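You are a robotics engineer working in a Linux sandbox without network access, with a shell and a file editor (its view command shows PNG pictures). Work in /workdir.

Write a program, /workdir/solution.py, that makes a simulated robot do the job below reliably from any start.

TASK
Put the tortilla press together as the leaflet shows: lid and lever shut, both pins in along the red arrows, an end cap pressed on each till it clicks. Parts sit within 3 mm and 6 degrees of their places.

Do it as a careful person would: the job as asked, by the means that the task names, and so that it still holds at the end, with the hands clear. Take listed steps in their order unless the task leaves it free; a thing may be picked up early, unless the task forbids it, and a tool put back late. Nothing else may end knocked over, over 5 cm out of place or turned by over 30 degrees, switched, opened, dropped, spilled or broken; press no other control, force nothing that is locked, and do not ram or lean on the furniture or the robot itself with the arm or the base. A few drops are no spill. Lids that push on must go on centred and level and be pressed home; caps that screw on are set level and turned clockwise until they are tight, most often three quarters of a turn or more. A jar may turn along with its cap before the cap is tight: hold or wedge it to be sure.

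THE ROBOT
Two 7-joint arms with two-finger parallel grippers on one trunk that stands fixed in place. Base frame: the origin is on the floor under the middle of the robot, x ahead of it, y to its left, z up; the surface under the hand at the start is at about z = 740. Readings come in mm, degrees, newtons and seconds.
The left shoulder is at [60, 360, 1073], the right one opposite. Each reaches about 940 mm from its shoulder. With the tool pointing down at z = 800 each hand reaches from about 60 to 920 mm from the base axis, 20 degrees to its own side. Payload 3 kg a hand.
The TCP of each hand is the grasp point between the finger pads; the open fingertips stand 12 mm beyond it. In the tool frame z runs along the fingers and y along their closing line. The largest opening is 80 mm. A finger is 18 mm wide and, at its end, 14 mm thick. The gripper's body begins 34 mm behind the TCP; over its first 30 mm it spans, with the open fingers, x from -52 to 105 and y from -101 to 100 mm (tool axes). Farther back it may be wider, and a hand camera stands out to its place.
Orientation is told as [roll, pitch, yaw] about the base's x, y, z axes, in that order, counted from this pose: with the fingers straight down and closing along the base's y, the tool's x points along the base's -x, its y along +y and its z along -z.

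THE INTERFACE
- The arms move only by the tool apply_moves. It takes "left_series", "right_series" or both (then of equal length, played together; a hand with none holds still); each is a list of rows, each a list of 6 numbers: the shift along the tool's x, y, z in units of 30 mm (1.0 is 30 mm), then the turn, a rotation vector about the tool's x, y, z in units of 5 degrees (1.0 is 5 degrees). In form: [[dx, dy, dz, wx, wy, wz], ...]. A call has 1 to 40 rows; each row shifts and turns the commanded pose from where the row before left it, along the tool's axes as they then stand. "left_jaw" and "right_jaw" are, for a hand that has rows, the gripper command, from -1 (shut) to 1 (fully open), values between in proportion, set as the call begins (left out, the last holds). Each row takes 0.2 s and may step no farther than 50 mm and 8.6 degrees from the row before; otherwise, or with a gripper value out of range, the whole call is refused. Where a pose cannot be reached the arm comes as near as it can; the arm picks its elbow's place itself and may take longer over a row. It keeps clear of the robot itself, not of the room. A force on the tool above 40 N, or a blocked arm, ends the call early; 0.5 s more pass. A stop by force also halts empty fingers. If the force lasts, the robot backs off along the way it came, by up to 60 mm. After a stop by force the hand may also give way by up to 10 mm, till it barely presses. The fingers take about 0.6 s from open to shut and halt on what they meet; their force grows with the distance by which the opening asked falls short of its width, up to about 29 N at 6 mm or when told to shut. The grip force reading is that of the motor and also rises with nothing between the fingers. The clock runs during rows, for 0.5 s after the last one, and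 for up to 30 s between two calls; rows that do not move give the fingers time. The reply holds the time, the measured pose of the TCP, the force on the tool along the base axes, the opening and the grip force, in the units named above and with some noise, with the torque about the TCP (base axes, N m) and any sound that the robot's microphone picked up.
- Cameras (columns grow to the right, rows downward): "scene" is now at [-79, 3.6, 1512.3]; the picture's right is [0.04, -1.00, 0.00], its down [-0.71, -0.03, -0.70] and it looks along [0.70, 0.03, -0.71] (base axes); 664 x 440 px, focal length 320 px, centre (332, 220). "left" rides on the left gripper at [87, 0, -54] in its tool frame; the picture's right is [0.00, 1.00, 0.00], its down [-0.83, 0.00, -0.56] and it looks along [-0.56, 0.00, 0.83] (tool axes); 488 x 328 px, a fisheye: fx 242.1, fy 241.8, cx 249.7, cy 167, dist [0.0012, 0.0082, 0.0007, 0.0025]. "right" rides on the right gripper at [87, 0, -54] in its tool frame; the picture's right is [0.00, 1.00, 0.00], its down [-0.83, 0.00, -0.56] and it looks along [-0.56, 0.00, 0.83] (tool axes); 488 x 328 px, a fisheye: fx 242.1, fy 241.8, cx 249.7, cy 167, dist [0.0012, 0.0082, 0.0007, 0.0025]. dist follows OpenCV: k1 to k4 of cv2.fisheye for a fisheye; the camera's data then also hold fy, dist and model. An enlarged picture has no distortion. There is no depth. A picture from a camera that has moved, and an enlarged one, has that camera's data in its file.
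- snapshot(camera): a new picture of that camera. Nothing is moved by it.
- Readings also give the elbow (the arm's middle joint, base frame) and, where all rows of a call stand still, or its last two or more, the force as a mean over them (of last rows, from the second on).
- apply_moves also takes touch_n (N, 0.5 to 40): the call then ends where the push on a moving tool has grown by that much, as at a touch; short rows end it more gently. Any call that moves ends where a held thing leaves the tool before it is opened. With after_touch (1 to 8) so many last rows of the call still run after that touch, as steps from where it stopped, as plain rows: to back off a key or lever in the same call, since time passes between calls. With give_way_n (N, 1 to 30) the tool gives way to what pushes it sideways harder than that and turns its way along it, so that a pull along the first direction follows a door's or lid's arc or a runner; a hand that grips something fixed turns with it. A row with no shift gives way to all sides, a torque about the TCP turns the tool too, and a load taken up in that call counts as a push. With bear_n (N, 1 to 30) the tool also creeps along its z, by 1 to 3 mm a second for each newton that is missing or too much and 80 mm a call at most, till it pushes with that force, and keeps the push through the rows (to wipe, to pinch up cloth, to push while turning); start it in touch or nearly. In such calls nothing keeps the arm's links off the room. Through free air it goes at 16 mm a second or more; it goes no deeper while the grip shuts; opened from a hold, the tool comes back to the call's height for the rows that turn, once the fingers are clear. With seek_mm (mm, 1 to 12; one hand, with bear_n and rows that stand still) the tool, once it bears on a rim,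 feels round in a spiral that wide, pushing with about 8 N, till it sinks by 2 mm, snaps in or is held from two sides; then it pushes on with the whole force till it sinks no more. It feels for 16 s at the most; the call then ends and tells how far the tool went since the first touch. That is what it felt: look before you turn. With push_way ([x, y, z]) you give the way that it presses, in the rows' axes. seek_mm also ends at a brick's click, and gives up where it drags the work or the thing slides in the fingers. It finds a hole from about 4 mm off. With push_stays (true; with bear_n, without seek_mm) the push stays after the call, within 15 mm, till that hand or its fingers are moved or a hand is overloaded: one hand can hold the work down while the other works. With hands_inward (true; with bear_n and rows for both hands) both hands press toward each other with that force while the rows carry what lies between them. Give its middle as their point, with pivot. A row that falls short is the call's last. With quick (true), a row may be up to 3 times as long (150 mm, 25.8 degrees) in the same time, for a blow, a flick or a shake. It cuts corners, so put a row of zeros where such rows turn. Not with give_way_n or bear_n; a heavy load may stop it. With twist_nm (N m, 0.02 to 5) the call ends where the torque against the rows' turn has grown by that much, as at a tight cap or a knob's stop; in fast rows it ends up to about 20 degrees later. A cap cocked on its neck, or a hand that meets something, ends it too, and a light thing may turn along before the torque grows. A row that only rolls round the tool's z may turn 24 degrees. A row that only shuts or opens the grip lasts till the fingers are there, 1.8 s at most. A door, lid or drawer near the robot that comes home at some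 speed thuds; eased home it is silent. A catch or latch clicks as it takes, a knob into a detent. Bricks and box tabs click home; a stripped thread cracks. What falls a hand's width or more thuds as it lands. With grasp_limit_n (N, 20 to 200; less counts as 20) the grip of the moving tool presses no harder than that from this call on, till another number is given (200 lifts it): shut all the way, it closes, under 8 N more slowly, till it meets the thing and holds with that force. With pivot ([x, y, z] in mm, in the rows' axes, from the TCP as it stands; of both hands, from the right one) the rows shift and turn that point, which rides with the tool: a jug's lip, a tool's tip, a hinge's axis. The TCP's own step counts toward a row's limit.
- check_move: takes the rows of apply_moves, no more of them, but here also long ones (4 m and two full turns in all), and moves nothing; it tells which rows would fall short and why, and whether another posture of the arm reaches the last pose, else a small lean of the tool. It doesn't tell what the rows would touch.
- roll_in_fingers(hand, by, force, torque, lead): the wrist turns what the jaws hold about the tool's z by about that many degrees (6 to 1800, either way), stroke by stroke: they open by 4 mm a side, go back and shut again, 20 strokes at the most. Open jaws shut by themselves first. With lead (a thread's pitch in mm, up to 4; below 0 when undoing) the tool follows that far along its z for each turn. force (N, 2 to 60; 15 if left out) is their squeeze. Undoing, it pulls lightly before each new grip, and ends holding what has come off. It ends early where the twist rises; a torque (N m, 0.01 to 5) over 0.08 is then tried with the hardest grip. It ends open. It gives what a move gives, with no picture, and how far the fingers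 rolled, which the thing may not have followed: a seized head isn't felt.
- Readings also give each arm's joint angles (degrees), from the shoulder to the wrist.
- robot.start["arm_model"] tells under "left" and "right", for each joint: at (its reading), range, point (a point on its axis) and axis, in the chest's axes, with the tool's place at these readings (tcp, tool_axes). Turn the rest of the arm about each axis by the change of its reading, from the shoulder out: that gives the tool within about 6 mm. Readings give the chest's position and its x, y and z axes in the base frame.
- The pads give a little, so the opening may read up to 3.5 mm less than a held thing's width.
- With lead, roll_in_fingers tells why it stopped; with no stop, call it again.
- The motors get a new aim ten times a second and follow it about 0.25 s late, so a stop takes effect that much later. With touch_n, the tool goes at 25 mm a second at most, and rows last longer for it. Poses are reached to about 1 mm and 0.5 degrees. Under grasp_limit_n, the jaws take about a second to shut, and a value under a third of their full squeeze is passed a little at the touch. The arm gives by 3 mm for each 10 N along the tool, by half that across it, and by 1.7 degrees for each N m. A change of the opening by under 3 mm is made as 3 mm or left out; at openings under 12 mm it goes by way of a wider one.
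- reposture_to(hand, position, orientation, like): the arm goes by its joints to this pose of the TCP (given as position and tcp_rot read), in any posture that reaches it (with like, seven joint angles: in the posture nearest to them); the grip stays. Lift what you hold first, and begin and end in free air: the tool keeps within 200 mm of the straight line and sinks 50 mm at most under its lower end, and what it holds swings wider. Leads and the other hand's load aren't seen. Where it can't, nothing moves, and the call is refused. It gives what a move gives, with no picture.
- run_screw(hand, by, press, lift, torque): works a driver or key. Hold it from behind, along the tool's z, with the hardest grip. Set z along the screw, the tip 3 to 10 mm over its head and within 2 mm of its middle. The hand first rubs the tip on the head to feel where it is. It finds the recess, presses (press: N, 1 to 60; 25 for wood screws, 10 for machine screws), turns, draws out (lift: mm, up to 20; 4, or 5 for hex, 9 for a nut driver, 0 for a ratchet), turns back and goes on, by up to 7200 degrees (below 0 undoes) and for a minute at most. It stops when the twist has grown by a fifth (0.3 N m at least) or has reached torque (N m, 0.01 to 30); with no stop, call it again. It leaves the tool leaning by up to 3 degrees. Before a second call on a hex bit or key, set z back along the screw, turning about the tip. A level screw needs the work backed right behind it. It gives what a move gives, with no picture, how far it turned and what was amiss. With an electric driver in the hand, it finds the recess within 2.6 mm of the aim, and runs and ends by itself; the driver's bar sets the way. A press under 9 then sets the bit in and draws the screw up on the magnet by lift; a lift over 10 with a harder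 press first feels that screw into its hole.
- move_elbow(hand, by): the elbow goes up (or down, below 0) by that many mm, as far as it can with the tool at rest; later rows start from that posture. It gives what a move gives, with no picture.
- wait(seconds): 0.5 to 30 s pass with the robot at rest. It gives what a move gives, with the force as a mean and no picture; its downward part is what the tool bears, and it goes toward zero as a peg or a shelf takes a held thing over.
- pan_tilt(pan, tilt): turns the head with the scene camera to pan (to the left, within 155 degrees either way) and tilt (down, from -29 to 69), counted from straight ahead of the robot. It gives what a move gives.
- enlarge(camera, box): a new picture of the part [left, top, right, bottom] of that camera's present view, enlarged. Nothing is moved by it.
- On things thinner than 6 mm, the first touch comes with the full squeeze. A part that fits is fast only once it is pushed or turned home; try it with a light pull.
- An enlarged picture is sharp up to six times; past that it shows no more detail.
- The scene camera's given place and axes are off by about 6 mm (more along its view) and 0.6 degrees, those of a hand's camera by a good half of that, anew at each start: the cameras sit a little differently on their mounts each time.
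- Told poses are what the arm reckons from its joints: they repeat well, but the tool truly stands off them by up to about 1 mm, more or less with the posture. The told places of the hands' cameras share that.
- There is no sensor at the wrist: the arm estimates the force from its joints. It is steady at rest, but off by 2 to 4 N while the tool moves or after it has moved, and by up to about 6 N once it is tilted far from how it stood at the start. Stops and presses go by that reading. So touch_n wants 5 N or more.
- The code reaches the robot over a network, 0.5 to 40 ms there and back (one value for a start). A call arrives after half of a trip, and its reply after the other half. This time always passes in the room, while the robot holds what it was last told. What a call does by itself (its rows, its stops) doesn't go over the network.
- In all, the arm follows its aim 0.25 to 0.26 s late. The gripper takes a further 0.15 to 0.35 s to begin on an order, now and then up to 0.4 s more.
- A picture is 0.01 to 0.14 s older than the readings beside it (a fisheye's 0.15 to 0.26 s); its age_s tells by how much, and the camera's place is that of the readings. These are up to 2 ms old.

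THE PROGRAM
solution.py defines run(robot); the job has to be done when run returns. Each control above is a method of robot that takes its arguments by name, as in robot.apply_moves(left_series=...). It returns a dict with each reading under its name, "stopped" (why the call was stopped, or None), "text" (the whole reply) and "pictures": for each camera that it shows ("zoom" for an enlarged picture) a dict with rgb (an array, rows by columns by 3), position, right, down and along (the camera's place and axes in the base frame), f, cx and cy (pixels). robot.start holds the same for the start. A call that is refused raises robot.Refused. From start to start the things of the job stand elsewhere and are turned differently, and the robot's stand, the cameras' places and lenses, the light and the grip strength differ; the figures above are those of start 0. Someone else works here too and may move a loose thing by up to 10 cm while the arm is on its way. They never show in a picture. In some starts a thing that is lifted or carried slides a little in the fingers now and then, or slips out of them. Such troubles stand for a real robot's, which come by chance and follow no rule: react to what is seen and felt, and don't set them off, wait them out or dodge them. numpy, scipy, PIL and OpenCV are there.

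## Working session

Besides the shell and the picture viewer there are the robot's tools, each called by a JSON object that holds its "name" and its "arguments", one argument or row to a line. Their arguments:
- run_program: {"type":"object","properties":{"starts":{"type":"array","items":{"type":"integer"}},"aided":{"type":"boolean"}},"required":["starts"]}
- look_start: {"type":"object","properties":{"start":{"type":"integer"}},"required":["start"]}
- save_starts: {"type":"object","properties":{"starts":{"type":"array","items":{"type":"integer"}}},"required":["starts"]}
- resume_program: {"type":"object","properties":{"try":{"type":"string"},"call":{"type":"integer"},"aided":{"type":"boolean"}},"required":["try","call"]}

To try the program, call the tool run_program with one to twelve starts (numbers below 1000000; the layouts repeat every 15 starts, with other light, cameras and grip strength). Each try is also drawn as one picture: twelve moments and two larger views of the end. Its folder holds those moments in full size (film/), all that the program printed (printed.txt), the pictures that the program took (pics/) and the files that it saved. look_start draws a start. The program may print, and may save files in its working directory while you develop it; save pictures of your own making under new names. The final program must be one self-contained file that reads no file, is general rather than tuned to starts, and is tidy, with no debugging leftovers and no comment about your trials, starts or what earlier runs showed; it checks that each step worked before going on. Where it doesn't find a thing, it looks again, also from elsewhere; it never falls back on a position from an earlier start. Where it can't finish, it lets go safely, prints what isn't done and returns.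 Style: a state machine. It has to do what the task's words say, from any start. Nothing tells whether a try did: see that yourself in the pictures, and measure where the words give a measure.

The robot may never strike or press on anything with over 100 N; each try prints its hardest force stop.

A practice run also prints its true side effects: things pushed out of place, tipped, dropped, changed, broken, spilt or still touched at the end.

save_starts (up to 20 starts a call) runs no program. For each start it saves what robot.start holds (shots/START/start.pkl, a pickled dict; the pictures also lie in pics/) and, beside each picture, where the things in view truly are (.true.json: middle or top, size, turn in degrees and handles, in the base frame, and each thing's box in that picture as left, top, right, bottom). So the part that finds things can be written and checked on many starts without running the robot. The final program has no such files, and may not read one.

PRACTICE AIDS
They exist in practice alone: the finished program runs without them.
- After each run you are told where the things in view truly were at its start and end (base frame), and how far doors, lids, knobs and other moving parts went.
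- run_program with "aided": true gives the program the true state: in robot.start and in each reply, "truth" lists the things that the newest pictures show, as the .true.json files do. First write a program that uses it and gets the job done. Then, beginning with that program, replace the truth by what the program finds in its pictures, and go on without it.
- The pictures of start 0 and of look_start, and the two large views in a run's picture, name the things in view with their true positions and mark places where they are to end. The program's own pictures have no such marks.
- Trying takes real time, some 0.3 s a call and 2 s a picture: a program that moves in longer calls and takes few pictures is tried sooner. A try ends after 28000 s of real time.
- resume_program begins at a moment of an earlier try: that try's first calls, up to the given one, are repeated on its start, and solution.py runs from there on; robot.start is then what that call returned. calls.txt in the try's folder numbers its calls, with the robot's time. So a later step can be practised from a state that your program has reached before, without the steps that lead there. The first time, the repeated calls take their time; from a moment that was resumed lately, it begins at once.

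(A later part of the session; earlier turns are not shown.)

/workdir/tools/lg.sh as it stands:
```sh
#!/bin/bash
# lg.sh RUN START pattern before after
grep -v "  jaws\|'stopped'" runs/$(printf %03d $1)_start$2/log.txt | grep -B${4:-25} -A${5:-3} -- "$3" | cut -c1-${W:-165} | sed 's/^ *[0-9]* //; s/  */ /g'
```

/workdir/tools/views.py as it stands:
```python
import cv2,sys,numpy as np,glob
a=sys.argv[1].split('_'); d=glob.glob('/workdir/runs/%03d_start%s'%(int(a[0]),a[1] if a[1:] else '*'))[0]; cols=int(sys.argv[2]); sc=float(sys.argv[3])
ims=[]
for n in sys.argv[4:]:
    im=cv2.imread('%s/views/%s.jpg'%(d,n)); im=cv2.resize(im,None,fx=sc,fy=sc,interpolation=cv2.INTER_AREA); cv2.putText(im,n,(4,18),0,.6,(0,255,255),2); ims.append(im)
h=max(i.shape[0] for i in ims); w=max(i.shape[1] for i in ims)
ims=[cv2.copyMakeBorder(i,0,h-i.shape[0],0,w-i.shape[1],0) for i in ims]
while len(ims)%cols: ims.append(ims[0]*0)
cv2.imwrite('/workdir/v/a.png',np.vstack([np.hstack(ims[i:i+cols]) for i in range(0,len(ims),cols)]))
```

View /workdir/v/a.png

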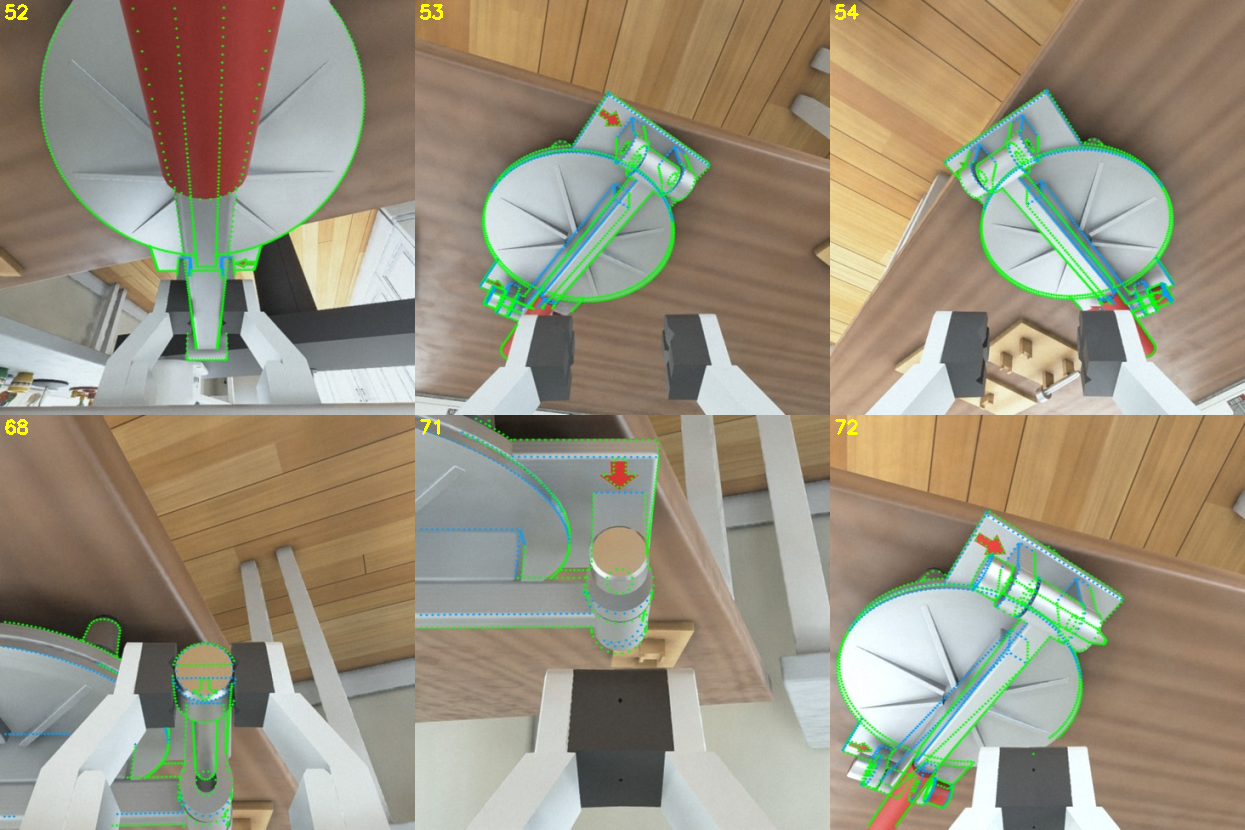

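```bash
cd /workdir && W=130 tools/lg.sh 20 3 'Setback: the right hand missed' 27 22; echo ...;  W=130 tools/lg.sh 20 3 'Setback: the lever is' 22 0
```

```text
PLAN done 3 call 271
FETCH done 3 call 271
 travel right (573.3, 85.7, 960.9 | -180.0, 0.0, -139.0) e [ 2.4 -0.6 0.4]
 fit v[47] PRESS 0.75 1938mm d(2.0,1.1)
 fit v[47] PRESS 0.49 2034mm d(3.1,0.7)
 fit v[47] PRESS 0.75 1938mm d(0.1,0.0)
 fit v[47] PRESS 0.75 1938mm d(0.0,0.0)
 at base (629.0, 133.8, 741.2 | -0.3, -0.2, -108.8) truth-est [-0.3 -2.1 -1.2]
 travel right (736.5, -333.0, 927.8 | -180.0, 0.0, -177.7) e [-0.2 -0.2 -0.5]
 fit v[48] LEVER 0.79 581mm d(8.7,6.6)
 fit v[48] LEVER 0.58 532mm d(5.6,6.6)
 fit v[48] LEVER 0.62 528mm d(2.7,3.7)
 fit v[48] LEVER 0.56 535mm d(6.1,7.0)
 fit v[48] LEVER 0.79 581mm d(0.4,0.2)
 fit v[48] LEVER 0.79 581mm d(0.0,0.0)
 at lever (817.6, -229.4, 757.8 | -23.0, -84.9, -170.5) truth-est [-0.2 -0.1 0.1]
HAND_OVER done 3 call 278
 travel right (779.1, -357.2, 850.0 | -175.3, 2.0, -103.4) e [-0.2 -0.1 -0.4]
 fit v[48, 49] LEVER 0.78 1184mm d(3.6,3.4)
 fit v[49] LEVER 0.81 592mm d(0.5,1.5)
 at lever (819.4, -228.5, 755.4 | 41.1, -87.6, 124.2) truth-est [ 0.4 -1.4 -3.4]
 feel right (785.5, -352.9, 796.0 | -178.2, -1.6, -104.8) e [-0.3 -0.3 0.3] F [-1.02 -1.73 1.57]
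 fit v[48, 49, 50] LEVER 0.79 1795mm d(0.4,1.8)
 fit v[50] LEVER 0.82 579mm d(0.3,1.2)
 at lever (819.4, -228.3, 755.5 | 86.7, -88.4, 78.5) truth-est [ 0.4 -1.6 -3.4]
 feel right (786.5, -353.2, 786.2 | -179.9, -1.6, -104.7) e [0.4 0.3 0.1] F [-1.3 -0.36 1.16]
 feel right (786.3, -353.8, 766.2 | -179.9, -1.6, -104.7) e [-0.5 -0. 0.9] F [1.35 1.36 0.48]
>> Setback: the right hand missed the lever.
RECOVER done 3 call 296
 feel right (786.6, -353.6, 816.6 | -179.8, -1.8, -105.1) e [-0.4 -0.2 -0.5] F [ 1.4 -2.61 -1.44]
SURVEY done 3 call 298
CALIBRATE done 3 call 307
RESUME done 3 call 307
 travel left (558.8, 160.9, 960.2 | -180.0, 0.0, 158.2) e [ 0.4 0.3 -1.1]
 fit v[53] PRESS 0.73 1942mm d(1.2,0.4)
 fit v[53] PRESS 0.55 2046mm d(0.4,0.5)
 fit v[53] PRESS 0.73 1953mm d(0.1,0.0)
 fit v[53] PRESS 0.73 1953mm d(0.0,0.0)
 at base (630.2, 134.3, 740.1 | -0.0, 0.1, -109.0) truth-est [-1.2 -2.6 -0.1]
PLAN done 3 call 310
FETCH done 3 call 310
 travel right (572.6, 84.9, 960.1 | -180.0, 0.0, -139.0) e [ 0.1 -0.1 0.3]
 fit v[54] PRESS 0.76 1940mm d(0.9,0.1)
 fit v[54] PRESS 0.50 2036mm d(1.7,0.0)
 fit v[54] PRESS 0.76 1940mm d(0.2,0.0)
 fit v[54] PRESS 0.76 1940mm d(0.1,0.0)
 at base (629.6, 133.8, 741.0 | -0.0, 0.1, -109.0) truth-est [-0.6 -2.1 -1. ]
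 travel right (731.7, -332.0, 930.6 | -180.0, 0.0, -177.6) e [ 0. -0.2 -0.3]
 fit v[55] LEVER 0.81 596mm d(1.2,5.9)
 fit v[55] LEVER 0.58 528mm d(2.6,6.7)
...
 travel right (571.8, 84.0, 960.2 | -180.0, 0.0, -139.1) e [ 0.9 -0.5 -2.7]
 fit v[63] PRESS 0.76 1940mm d(0.9,0.2)
 fit v[63] PRESS 0.50 2022mm d(0.9,0.5)
 fit v[63] PRESS 0.76 1939mm d(0.1,0.0)
 fit v[63] PRESS 0.76 1940mm d(0.0,0.0)
 at base (628.9, 134.1, 740.6 | 0.0, 0.0, -109.0) truth-est [ 0. -2.4 -0.6]
SET_DOWN done 3 call 371
 travel left (586.1, 148.9, 877.1 | 179.9, 0.3, 161.3) e [2. 0.3 0.8]
 fit v[64] LEVER 0.77 411mm d(0.4,1.1)
 load (-0.2, 0.2, 0.7 | -1.4, -0.3, -0.1)
 fit v[64] PRESS 0.79 922mm d(1.1,0.6)
 feel left (585.9, 149.4, 837.3 | 179.7, 1.4, 161.7) e [ 0.3 0.1 -0.1] F [ 1.05 -1.64 0.15]
 fit v[65] LEVER 0.74 411mm d(0.2,0.1)
 load (-0.2, 0.2, 0.9 | -1.5, -0.1, -0.1)
 fit v[65] PRESS 0.63 1085mm d(0.2,0.1)
 feel left (585.9, 149.3, 807.2 | 179.8, 1.5, 161.6) touch e [ 0.6 -0.2 3.2] F [-1.03 0.75 7.21]
CHECK done 3 call 389
 travel right (531.4, 141.9, 938.3 | -180.0, 0.0, -163.5) e [-0.4 -0.2 -0.7]
 travel right (536.7, 177.5, 938.3 | 180.0, 0.0, 146.5) e [0.8 0.6 0.6]
 fit v[66, 67] BASE 0.73 1918mm d(1.4,0.3) LID 0.79 1340mm d(0.9,1.7) PIN 0.67 115mm d(1.0,0.6) CAP 0.86 96mm d(2.2,0.4) L
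 press (629.9, 133.9, 739.9 | 0.0, 0.0, -108.8) truth-est [-0.9 -2.2 0.1] (0.0, -0.4, 29.0 | -0.7, -0.2, -0.1) (30.0, 97.2
 seated lever True (0.2, -100.0, 58.8 | 0.8, -6.9, -0.0) [-2.2 0.4 7. ]
>> Setback: the lever is -2.2 mm out, 0.4 mm aside and 7.0 degrees off.
```

```bash
cd /workdir && grep -B4 "missed the lever" runs/020_start3/log.txt | cut -c1-150; sed -n '/RESUME done 3 call 307/,/SET_DOWN done 3 call 371/p' runs/020_start3/log.txt | grep -v "fit v\[5[3-5]\]" | cut -c7-140 | sed -n '9,60p'; python3 tools/views.py 20_3 3 0.8 48 50 58 59 60 66
```

```text
  356   at lever (819.4, -228.3, 755.5 | 86.7, -88.4, 78.5) truth-est [ 0.4 -1.6 -3.4]
  357   feel right (786.5, -353.2, 786.2 | -179.9, -1.6, -104.7)  e [0.4 0.3 0.1] F [-1.3  -0.36  1.16]
  361   feel right (786.3, -353.8, 766.2 | -179.9, -1.6, -104.7)  e [-0.5 -0.   0.9] F [1.35 1.36 0.48]
  366   jaws right 0 19.0
  366 >> Setback: the right hand missed the lever.
  at lever (822.5, -228.2, 754.6 | 6.8, -85.9, 156.1) truth-est [ 0.5 -1.5 -0.9]
HAND_OVER done 3 call 317
  jaws right 28 28.9
  travel right (782.2, -335.3, 852.3 | -175.9, -0.5, -107.2) e [-0.   0.1  0.3]
   fit v[55, 56] LEVER 0.80 1209mm d(0.5,2.9)
   fit v[56] LEVER 0.85 614mm d(0.3,1.3)
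  at lever (822.2, -228.5, 755.2 | 65.5, -88.4, 97.5) truth-est [ 0.5 -1.2 -2.8]
  feel right (788.4, -337.5, 795.0 | -179.4, -1.4, -107.0)  e [-0.2 -0.2 -1.1] F [-0.02 -0.03  0.67]
   fit v[55, 56, 57] LEVER 0.78 1792mm d(0.2,1.1)
   fit v[57] LEVER 0.77 579mm d(0.3,0.6)
  at lever (821.8, -228.5, 755.5 | 64.9, -89.5, 98.2) truth-est [ 0.8 -1.1 -1.3]
  feel right (788.3, -338.3, 783.4 | -179.8, -0.4, -106.9)  e [-0.5 -0.2  0.1] F [0.33 0.06 0.99]
  feel right (788.3, -338.5, 763.4 | -179.8, -0.4, -106.9)  e [ 0.1 -0.4  0.6] F [ 0.38 -2.1  -0.02]
  jaws right 0 13.7
  feel right (788.4, -338.9, 789.2 | -179.5, -0.3, -107.0)  e [0.3 0.  0.1] F [-1.17 -0.53 -1.95]
  travel right (590.2, -5.2, 930.6 | -135.1, 0.1, -0.0) e [-0.6 -1.  -0. ]
   fit v[58] LEVER 0.83 435mm d(2.3,0.7)
  load (-0.4, 2.0, -0.1 | 0.1, -0.3, -0.6)
  jaws left 44 44.1
  travel left (532.5, 83.3, 1008.5 | -134.7, 0.1, 179.6) e [-0.7 -0.4  1.2]
   fit v[59] LEVER 0.84 468mm d(5.2,1.3)
   fit v[59] LEVER 0.85 460mm d(0.1,0.0)
  at lever (473.4, 3.4, 928.5 | -1.3, -44.6, -89.5) truth-est [ 0.8 -2.6 -1.9]
  feel left (529.3, 39.5, 964.6 | -135.4, -1.0, 179.6)  e [-0.5  0.5  0.1] F [-1.05 -0.47  2.52]
   fit v[60] LEVER 0.81 470mm d(3.1,1.7)
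   fit v[60] LEVER 0.81 470mm d(0.0,0.0)
  at lever (474.4, 1.2, 926.6 | -0.6, -46.2, -89.6) truth-est [-0.1 -1.2 -0.7]
  feel left (529.4, 6.3, 931.0 | -133.8, -0.4, 180.0)  e [ 0.2  0.1 -0.2] F [-1.92 -2.05  1.2 ]
  jaws left 0 13.7
  jaws right 44 43.3
>> Setback: there is no free way for the right arm.
RECOVER done 3 call 357
SURVEY done 3 call 357
CALIBRATE done 3 call 367
RESUME done 3 call 367
  travel right (571.8, 84.0, 960.2 | -180.0, 0.0, -139.1) e [ 0.9 -0.5 -2.7]
   fit v[63] PRESS 0.76 1940mm d(0.9,0.2)
   fit v[63] PRESS 0.50 2022mm d(0.9,0.5)
   fit v[63] PRESS 0.76 1939mm d(0.1,0.0)
   fit v[63] PRESS 0.76 1940mm d(0.0,0.0)
  at base (628.9, 134.1, 740.6 | 0.0, 0.0, -109.0) truth-est [ 0.  -2.4 -0.6]
SET_DOWN done 3 call 371
```

View /workdir/v/a.png

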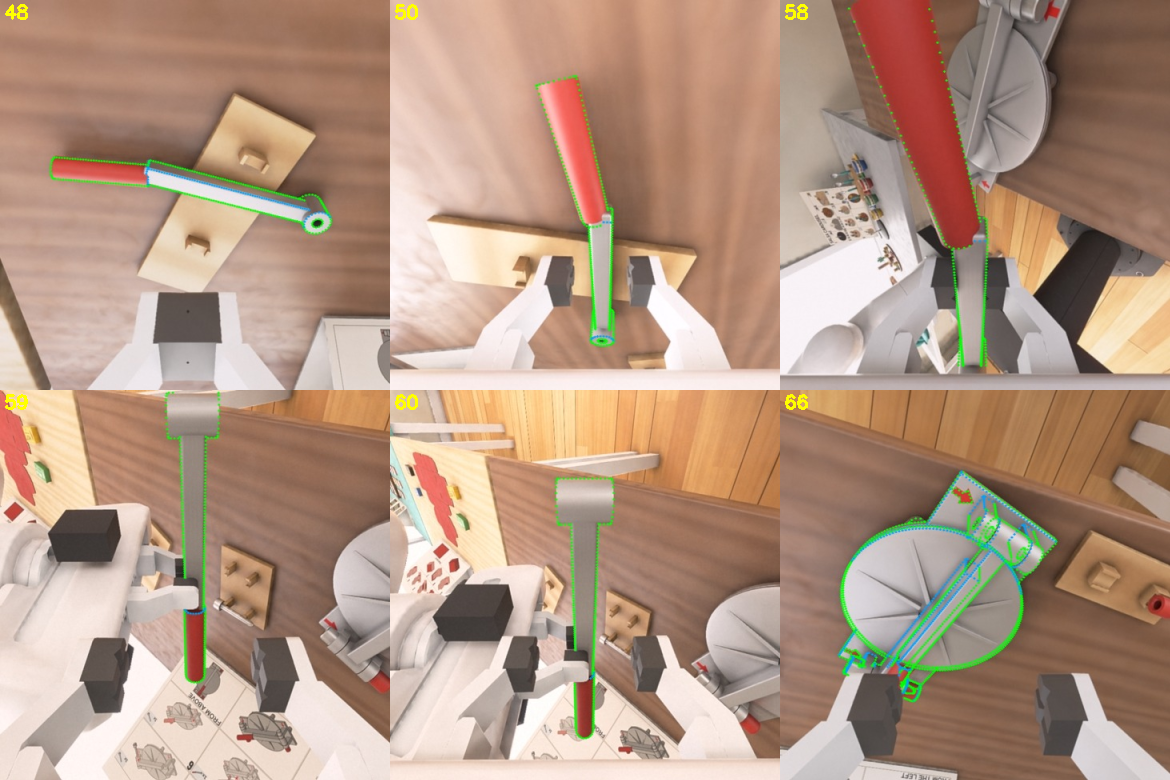

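```bash
cd /workdir && wc -l src/*.py
```

```text
    9 src/00_head.py
   95 src/10_geom.py
  227 src/20_shapes.py
  268 src/30_vision.py
  258 src/40_world.py
  227 src/50_arm.py
  227 src/60_plan.py
  305 src/70_skills.py
  335 src/80_job.py
 1951 total
```

```bash
cd /workdir && cat src/00_head.py src/10_geom.py src/20_shapes.py
```

```text
import functools
import itertools
import math

import cv2
import numpy as np
from scipy.spatial import ConvexHull
from scipy.spatial.transform import Rotation

# ---------------------------------------------------------------- geometry

EX, EY, EZ = np.eye(3)
DOWN = np.diag([-1.0, 1.0, -1.0])       # tool axes with the fingers straight down


def unit(v):
    v = np.asarray(v, float)
    return v / np.maximum(np.linalg.norm(v, axis=-1, keepdims=True), 1e-12)


def norm(v):
    return float(np.linalg.norm(v))


def wrap(angle):
    return (angle + 180.0) % 360.0 - 180.0


def turn(vector):
    """Rotation matrix of a rotation vector in degrees."""
    return cv2.Rodrigues(np.radians(np.asarray(vector, float)))[0]


def turn_vector(R):
    return np.degrees(Rotation.from_matrix(R).as_rotvec())


def rx(angle):
    return turn(EX * angle)


def ry(angle):
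    return turn(EY * angle)


def rz(angle):
    return turn(EZ * angle)


def angle_between(a, b):
    return math.degrees(math.acos(np.clip(unit(a) @ unit(b), -1, 1)))


def heading(v):
    return math.degrees(math.atan2(v[1], v[0]))


class Pose:
    """A rigid transform; `a @ b` chains two, `a(points)` maps points."""

    def __init__(self, p=(0, 0, 0), R=None):
        self.p = np.array(p, float)
        self.R = np.eye(3) if R is None else np.array(R, float)

    def __matmul__(self, other):
        return Pose(self.R @ other.p + self.p, self.R @ other.R)

    def __call__(self, points):
        return np.asarray(points, float) @ self.R.T + self.p

    def __repr__(self):
        angles = Rotation.from_matrix(self.R).as_euler("xyz", degrees=True)
        return "(%.1f, %.1f, %.1f | %.1f, %.1f, %.1f)" % (*self.p, *angles)

    @property
    def inv(self):
        return Pose(-self.R.T @ self.p, self.R.T)

    @property
    def yaw(self):
        return heading(self.R[:, 1]) - 90.0

    def shifted(self, by):
        return Pose(self.p + by, self.R)

    def nudged(self, step):
        """Shifted by step[:3] (mm) and turned about its origin by step[3:] (degrees), in the outer axes."""
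        return Pose(self.p + step[:3], turn(step[3:]) @ self.R)

    def gap(self, other):
        """Distance (mm) and angle (degrees) to another pose."""
        return norm(other.p - self.p), norm(turn_vector(self.R.T @ other.R))

    def toward(self, other, part):
        return Pose(self.p + part * (other.p - self.p), self.R @ turn(part * turn_vector(self.R.T @ other.R)))


def frame_along(z, x_hint=EX):
    """Axes with the given z, and x as near to the hint as can be."""
    z = unit(z)
    if abs(z @ unit(x_hint)) > 0.99:
        x_hint = EY if abs(z[1]) < 0.7 else EZ
    y = unit(np.cross(z, x_hint))
    return np.column_stack([np.cross(y, z), y, z])


# ---------------------------------------------------------------- shapes

def spread(a, b, spacing):
    """Points along a line, about `spacing` apart."""
    count = max(1, round(norm(b - a) / spacing))
    return a + ((np.arange(count) + 0.5) / count)[:, None] * (b - a)


def thinned(points, spacing):
    """Indices of one point per cube of that size."""
    return np.unique(np.floor(points / spacing).astype(int), axis=0, return_index=True)[1]


def circle(centre, axis, radius, sides=24):
    angles = np.arange(sides) * 2 * np.pi / sides
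    return centre + radius * np.column_stack([np.cos(angles), np.sin(angles)]) @ frame_along(axis)[:, :2].T


class Solid:
    """The convex hull of some corners."""

    def __init__(self, corners, red=False):
        self.corners = np.array(corners, float)
        self.red = red
        self.hull = ConvexHull(self.corners)
        self.planes = np.unique(self.hull.equations.round(6) + 0.0, axis=0)

    def edges(self):
        """Both ends of each edge, with the normals of the two faces that meet there."""
        faces, normals = self.hull.simplices, self.hull.equations[:, :3]
        for i, neighbours in enumerate(self.hull.neighbors):
            for k, j in enumerate(neighbours):
                if i < j and normals[i] @ normals[j] < 0.99999:
                    a, b = self.corners[np.delete(faces[i], k)]
                    yield a, b, normals[i], normals[j]

    def skin(self, spacing):
        triangles = self.corners[self.hull.simplices]
        sides = triangles[:, 1:] - triangles[:, :1]
        areas = np.linalg.norm(np.cross(sides[:, 0], sides[:, 1]), axis=1) / 2
        chosen = np.repeat(triangles, np.ceil(4 * areas / spacing ** 2).astype(int), axis=0)
        shares = np.random.default_rng(0).dirichlet(np.ones(3), len(chosen))
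        return np.vstack([self.corners, np.einsum("nk,nkj->nj", shares, chosen)])


def box(xs, ys, zs):
    return Solid(list(itertools.product(xs, ys, zs)))


def rod(start, axis, profile, red=False, sides=24):
    """A round piece; the profile lists (distance along the axis, radius)."""
    axis = unit(axis)
    return Solid(np.vstack([circle(start + far * axis, axis, radius, sides) for far, radius in profile]), red)


def mark(corners, normal):
    """A closed line that shows on a flat face."""
    corners = np.array(corners, float)
    return [(a, b, normal) for a, b in zip(corners, np.roll(corners, 1, axis=0))]


def bore(centre, normal, radius=4.4):
    return mark(circle(np.array(centre, float), normal, radius, 12), normal)


class Shape:
    """A thing made of convex solids: tells its outline, what it hides and how far points are from it."""

    CREASE = 0.3        # weight of an edge between two visible faces, against 1 for a silhouette

    def __init__(self, solids, marks=(), spacing=3.0):
        self.solids, self.marks, self.spacing = solids, marks, spacing
        self.planes = np.vstack([solid.planes for solid in solids])
        self.firsts = np.cumsum([0] + [len(solid.planes) for solid in solids[:-1]])
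        self.corners = np.vstack([solid.corners for solid in solids])
        self.low, self.high = self.corners.min(0), self.corners.max(0)
        self.middle = (self.low + self.high) / 2
        self.radius = np.linalg.norm(self.corners - self.middle, axis=1).max()

    def joined(self, other, pose):
        """This shape with another one fixed to it at a pose."""
        solids = [Solid(pose(solid.corners), solid.red) for solid in other.solids]
        marks = [(pose(a), pose(b), pose.R @ normal) for a, b, normal in other.marks]
        return Shape(self.solids + solids, [*self.marks, *marks], min(self.spacing, 2.0))

    def distances(self, points):
        """For each point and solid a lower bound of the distance, below zero inside."""
        return np.maximum.reduceat(points @ self.planes[:, :3].T + self.planes[:, 3], self.firsts, axis=1)

    def hides(self, points, eye):
        room = -(points @ self.planes[:, :3].T + self.planes[:, 3] + 0.25)
        rate = (eye - points) @ self.planes[:, :3].T
        part = room / np.where(np.abs(rate) < 1e-9, 1e-9, rate)
        enters = np.maximum.reduceat(np.where(rate <= -1e-9, part, 0), self.firsts, axis=1)
        leaves = np.minimum.reduceat(np.where(rate > -1e-9, part, 1), self.firsts, axis=1)
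        return ((np.maximum(enters, 0) < leaves) & (leaves < 1)).any(1)

    def skin(self):
        """Points on the surface, and which of them are red."""
        parts = [solid.skin(1.5 * self.spacing) for solid in self.solids]
        points = np.vstack(parts)
        red = np.repeat([solid.red for solid in self.solids], [len(part) for part in parts])
        outer = np.flatnonzero(self.distances(points).min(1) > -0.2)
        keep = outer[thinned(points[outer], 1.5 * self.spacing)]
        return points[keep], red[keep]

    def edges(self):
        """Rows of point, direction, two face normals, and the weight when both faces show."""
        rows = [np.r_[p, unit(b - a), n, n, 1.0] for a, b, n in self.marks for p in spread(a, b, self.spacing)]
        for k, solid in enumerate(self.solids):
            for a, b, n, m in solid.edges():
                points = spread(a, b, self.spacing)
                sharp = n @ m < 0.8
                over_n, over_m, outside = (
                    (np.delete(self.distances(points + 0.8 * unit(way)), k, axis=1) < 0).any(1)
                    for way in (n - m, m - n, n + m))
                for p, on_n, on_m, out in zip(points, over_n, over_m, outside):
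                    if not (on_n or on_m or out):
                        rows.append(np.r_[p, unit(b - a), n, m, self.CREASE * sharp])
                    elif sharp and out and on_n != on_m:
                        face = m if on_n else n
                        rows.append(np.r_[p, unit(b - a), face, face, self.CREASE])
        return np.array(rows)

    def outline(self, eye):
        """Points, directions and weights of the edges that show from the eye."""
        rows = self.edges
        sight = eye - rows[:, :3]
        first, second = (sight * rows[:, 6:9]).sum(1) > 0, (sight * rows[:, 9:12]).sum(1) > 0
        weights = np.where(first & second, rows[:, 12], first | second)
        shown = np.flatnonzero(weights > 0)
        shown = shown[~self.hides(rows[shown, :3], eye)]
        return rows[shown, :3], rows[shown, 3:6], weights[shown]


# The press. Base: origin on the table under the disc, y toward the low ears, red arrows on the +x side.
# Lid: origin under its disc, y toward its knuckle. Lever: origin in its knuckle, y toward the handle.
# Pin: origin in its head, y toward the tip. Cap: origin in its middle, y toward its mouth.

LOW_BORE = np.array([0.0, 98.0, 43.0])
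TALL_BORE = np.array([0.0, -100.4, 61.0])
EAR_OUT = 24.0
PLATE_TOP = 28.0
PIN_TIP = 67.0
FEET = np.array([[-48, -48, 0], [48, -48, 0], [-48, 48, 0], [48, 48, 0], [0, -100, 0]], float)
HANDLE_START = np.array([0.0, 140.5, 3.0])
HANDLE_WAY = unit([0.0, 70.2, 14.0])


def knuckle(centre):
    return rod(centre, EX, [(-13, 11), (13, 11)]), bore(centre + 13 * EX, EX) + bore(centre - 13 * EX, -EX)


def base_shape():
    solids = [rod(0 * EZ, EZ, [(21, 80), (PLATE_TOP, 80)], sides=96), box((-46, 46), (-113, 111), (20.5, 27.3))]
    solids += [rod(foot, EZ, [(0, 8), (21, 10)], sides=12) for foot in FEET]
    marks = []
    for hole in (LOW_BORE, TALL_BORE):
        for side in (EX, -EX):
            solids += [rod(hole, side, [(14, 11), (EAR_OUT, 11)]),
                       box((14 * side[0], EAR_OUT * side[0]), (hole[1] - 9.3, hole[1] + 9.3), (27.3, hole[2]))]
            marks += bore(hole + 14 * side, -side) + bore(hole + EAR_OUT * side, side)
        arrow = [(27, 0), (36, 6), (36, 2), (45, 2), (45, -2), (36, -2), (36, -6)]
        marks += mark([(x, hole[1] + y, 27.4) for x, y in arrow], EZ)
    return Shape(solids, marks)


def lid_shape():
    hinge, marks = knuckle(LOW_BORE - PLATE_TOP * EZ)
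    disc = rod(0 * EZ, EZ, [(0, 80), (4, 80)], sides=96)
    return Shape([disc, box((-6.6, 6.6), (-62, 91), (4, 25.7)), hinge], marks)


def lever_shape():
    hinge, marks = knuckle(np.zeros(3))
    handle = rod(HANDLE_START, HANDLE_WAY, [(0, 8.2), (71.6, 8.2)], red=True)
    return Shape([hinge, box((-6.8, 6.8), (8, 143), (-6.8, 6.8)), handle], marks, spacing=2.0)


def rest_shape(width, length, posts):
    return Shape([box((-width / 2, width / 2), (-length / 2, length / 2), (0, 8))] + posts)


@functools.lru_cache(maxsize=None)
def fingers_shape(opening):
    """The fingers in tool axes, at an opening in mm."""
    solids = []
    for side in (1, -1):
        solids.append(box((-9, 9), (side * opening / 2, side * (opening / 2 + 14.5)), (-6, 12)))
        solids.append(Solid([(x, side * (opening / 2 + y), z) for x in (-10.5, 10.5)
                             for y, z in ((10, -6), (15, -6), (27, -24), (27, -36), (14, -36))]))
    return Shape(solids)


def pads_shape(opening):
    """The lines of the finger pads that a hand's camera sees, and by which it is calibrated."""
    lines = [((8, 1, 10.15), (8, 13, 10.15)), ((9, 9.8, -5), (9, 9.8, 8)), ((9, 14.75, -4), (9, 14.75, 8)),
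             ((8, 8.5, -6), (-8, 8.5, -6)), ((-8.9, 0.5, -6), (-8.9, 7.5, -6)), ((9, 0.5, -6), (9, 9.5, -6)),
             ((9, 0, -6), (3.5, 0, -6))]
    marks = [(*((np.array(line) + (opening / 2 - 0.2) * EY) * [1, side, 1]), unit([1, 0, -1]))
             for line in lines for side in (1, -1)]
    return Shape([box((-1, 1), (-1, 1), (-201, -199))], marks, spacing=0.7)


PALM = Shape([Solid([(x * wide, y * long, z) for x in (-1, 1) for y in (-1, 1)
                     for wide, long, z in ((18, 96, -34), (22, 101, -42), (30, 101, -112))]),
              box((-53, -22), (-16, 16), (-87, -43)),
              Solid([(x, y, z) for y in (-14, 14) for x, z in ((97, -46), (111, -66), (90, -80), (76, -61))]),
              rod(np.array([84.0, 0, -70]), [-54, 0, -26], [(0, 6), (60, 6)], sides=4),
              rod(-122 * EZ, EY, [(40, 10), (101, 10)], sides=4),
              rod(-130 * EZ, -EX - EY, [(40, 26), (88, 20)], sides=6),
              rod(0 * EZ, -EZ, [(108, 46), (260, 46)], sides=8)], spacing=4.0)
BASE = base_shape()
LID = lid_shape()
LEVER = lever_shape()
PIN = Shape([rod(0 * EY, EY, [(-6, 8), (-5, 9), (6, 9)]), rod(0 * EY, EY, [(6, 4), (60, 4), (PIN_TIP, 1.5)])],
            spacing=1.5)
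CAP = Shape([rod(0 * EY, EY, [(-8, 7.5), (-6.5, 9), (8, 9)], red=True)], bore(8 * EY, EY, 5.9), spacing=1.5)
PIN_REST = rest_shape(120, 90, [box((x - 7, x + 7), (y - 3, y + 3), (8, 29)) for x in (-35, 35) for y in (-18, 22)])
CAP_REST = rest_shape(120, 60, [box((x - 9.5, x + 9.5), (-9.5, 9.5), (8, 22)) for x in (-30, 30)])
LEVER_REST = rest_shape(70, 200, [box((-11, 11), (y - 3.5, y + 3.5), (8, 22)) for y in (-15, 65)])
LEAFLET = Shape([Solid([(x, y, z) for y in (-210, 210) for x, z in ((-96, 0), (96, 0), (0, 265))])], spacing=10.0)
TABLE = Shape([box((0, 1), (-600, 600), (-30, 0))], [(y * EY, y * EY + 500 * EX, EZ) for y in (-600, 600)], spacing=15.0)
```

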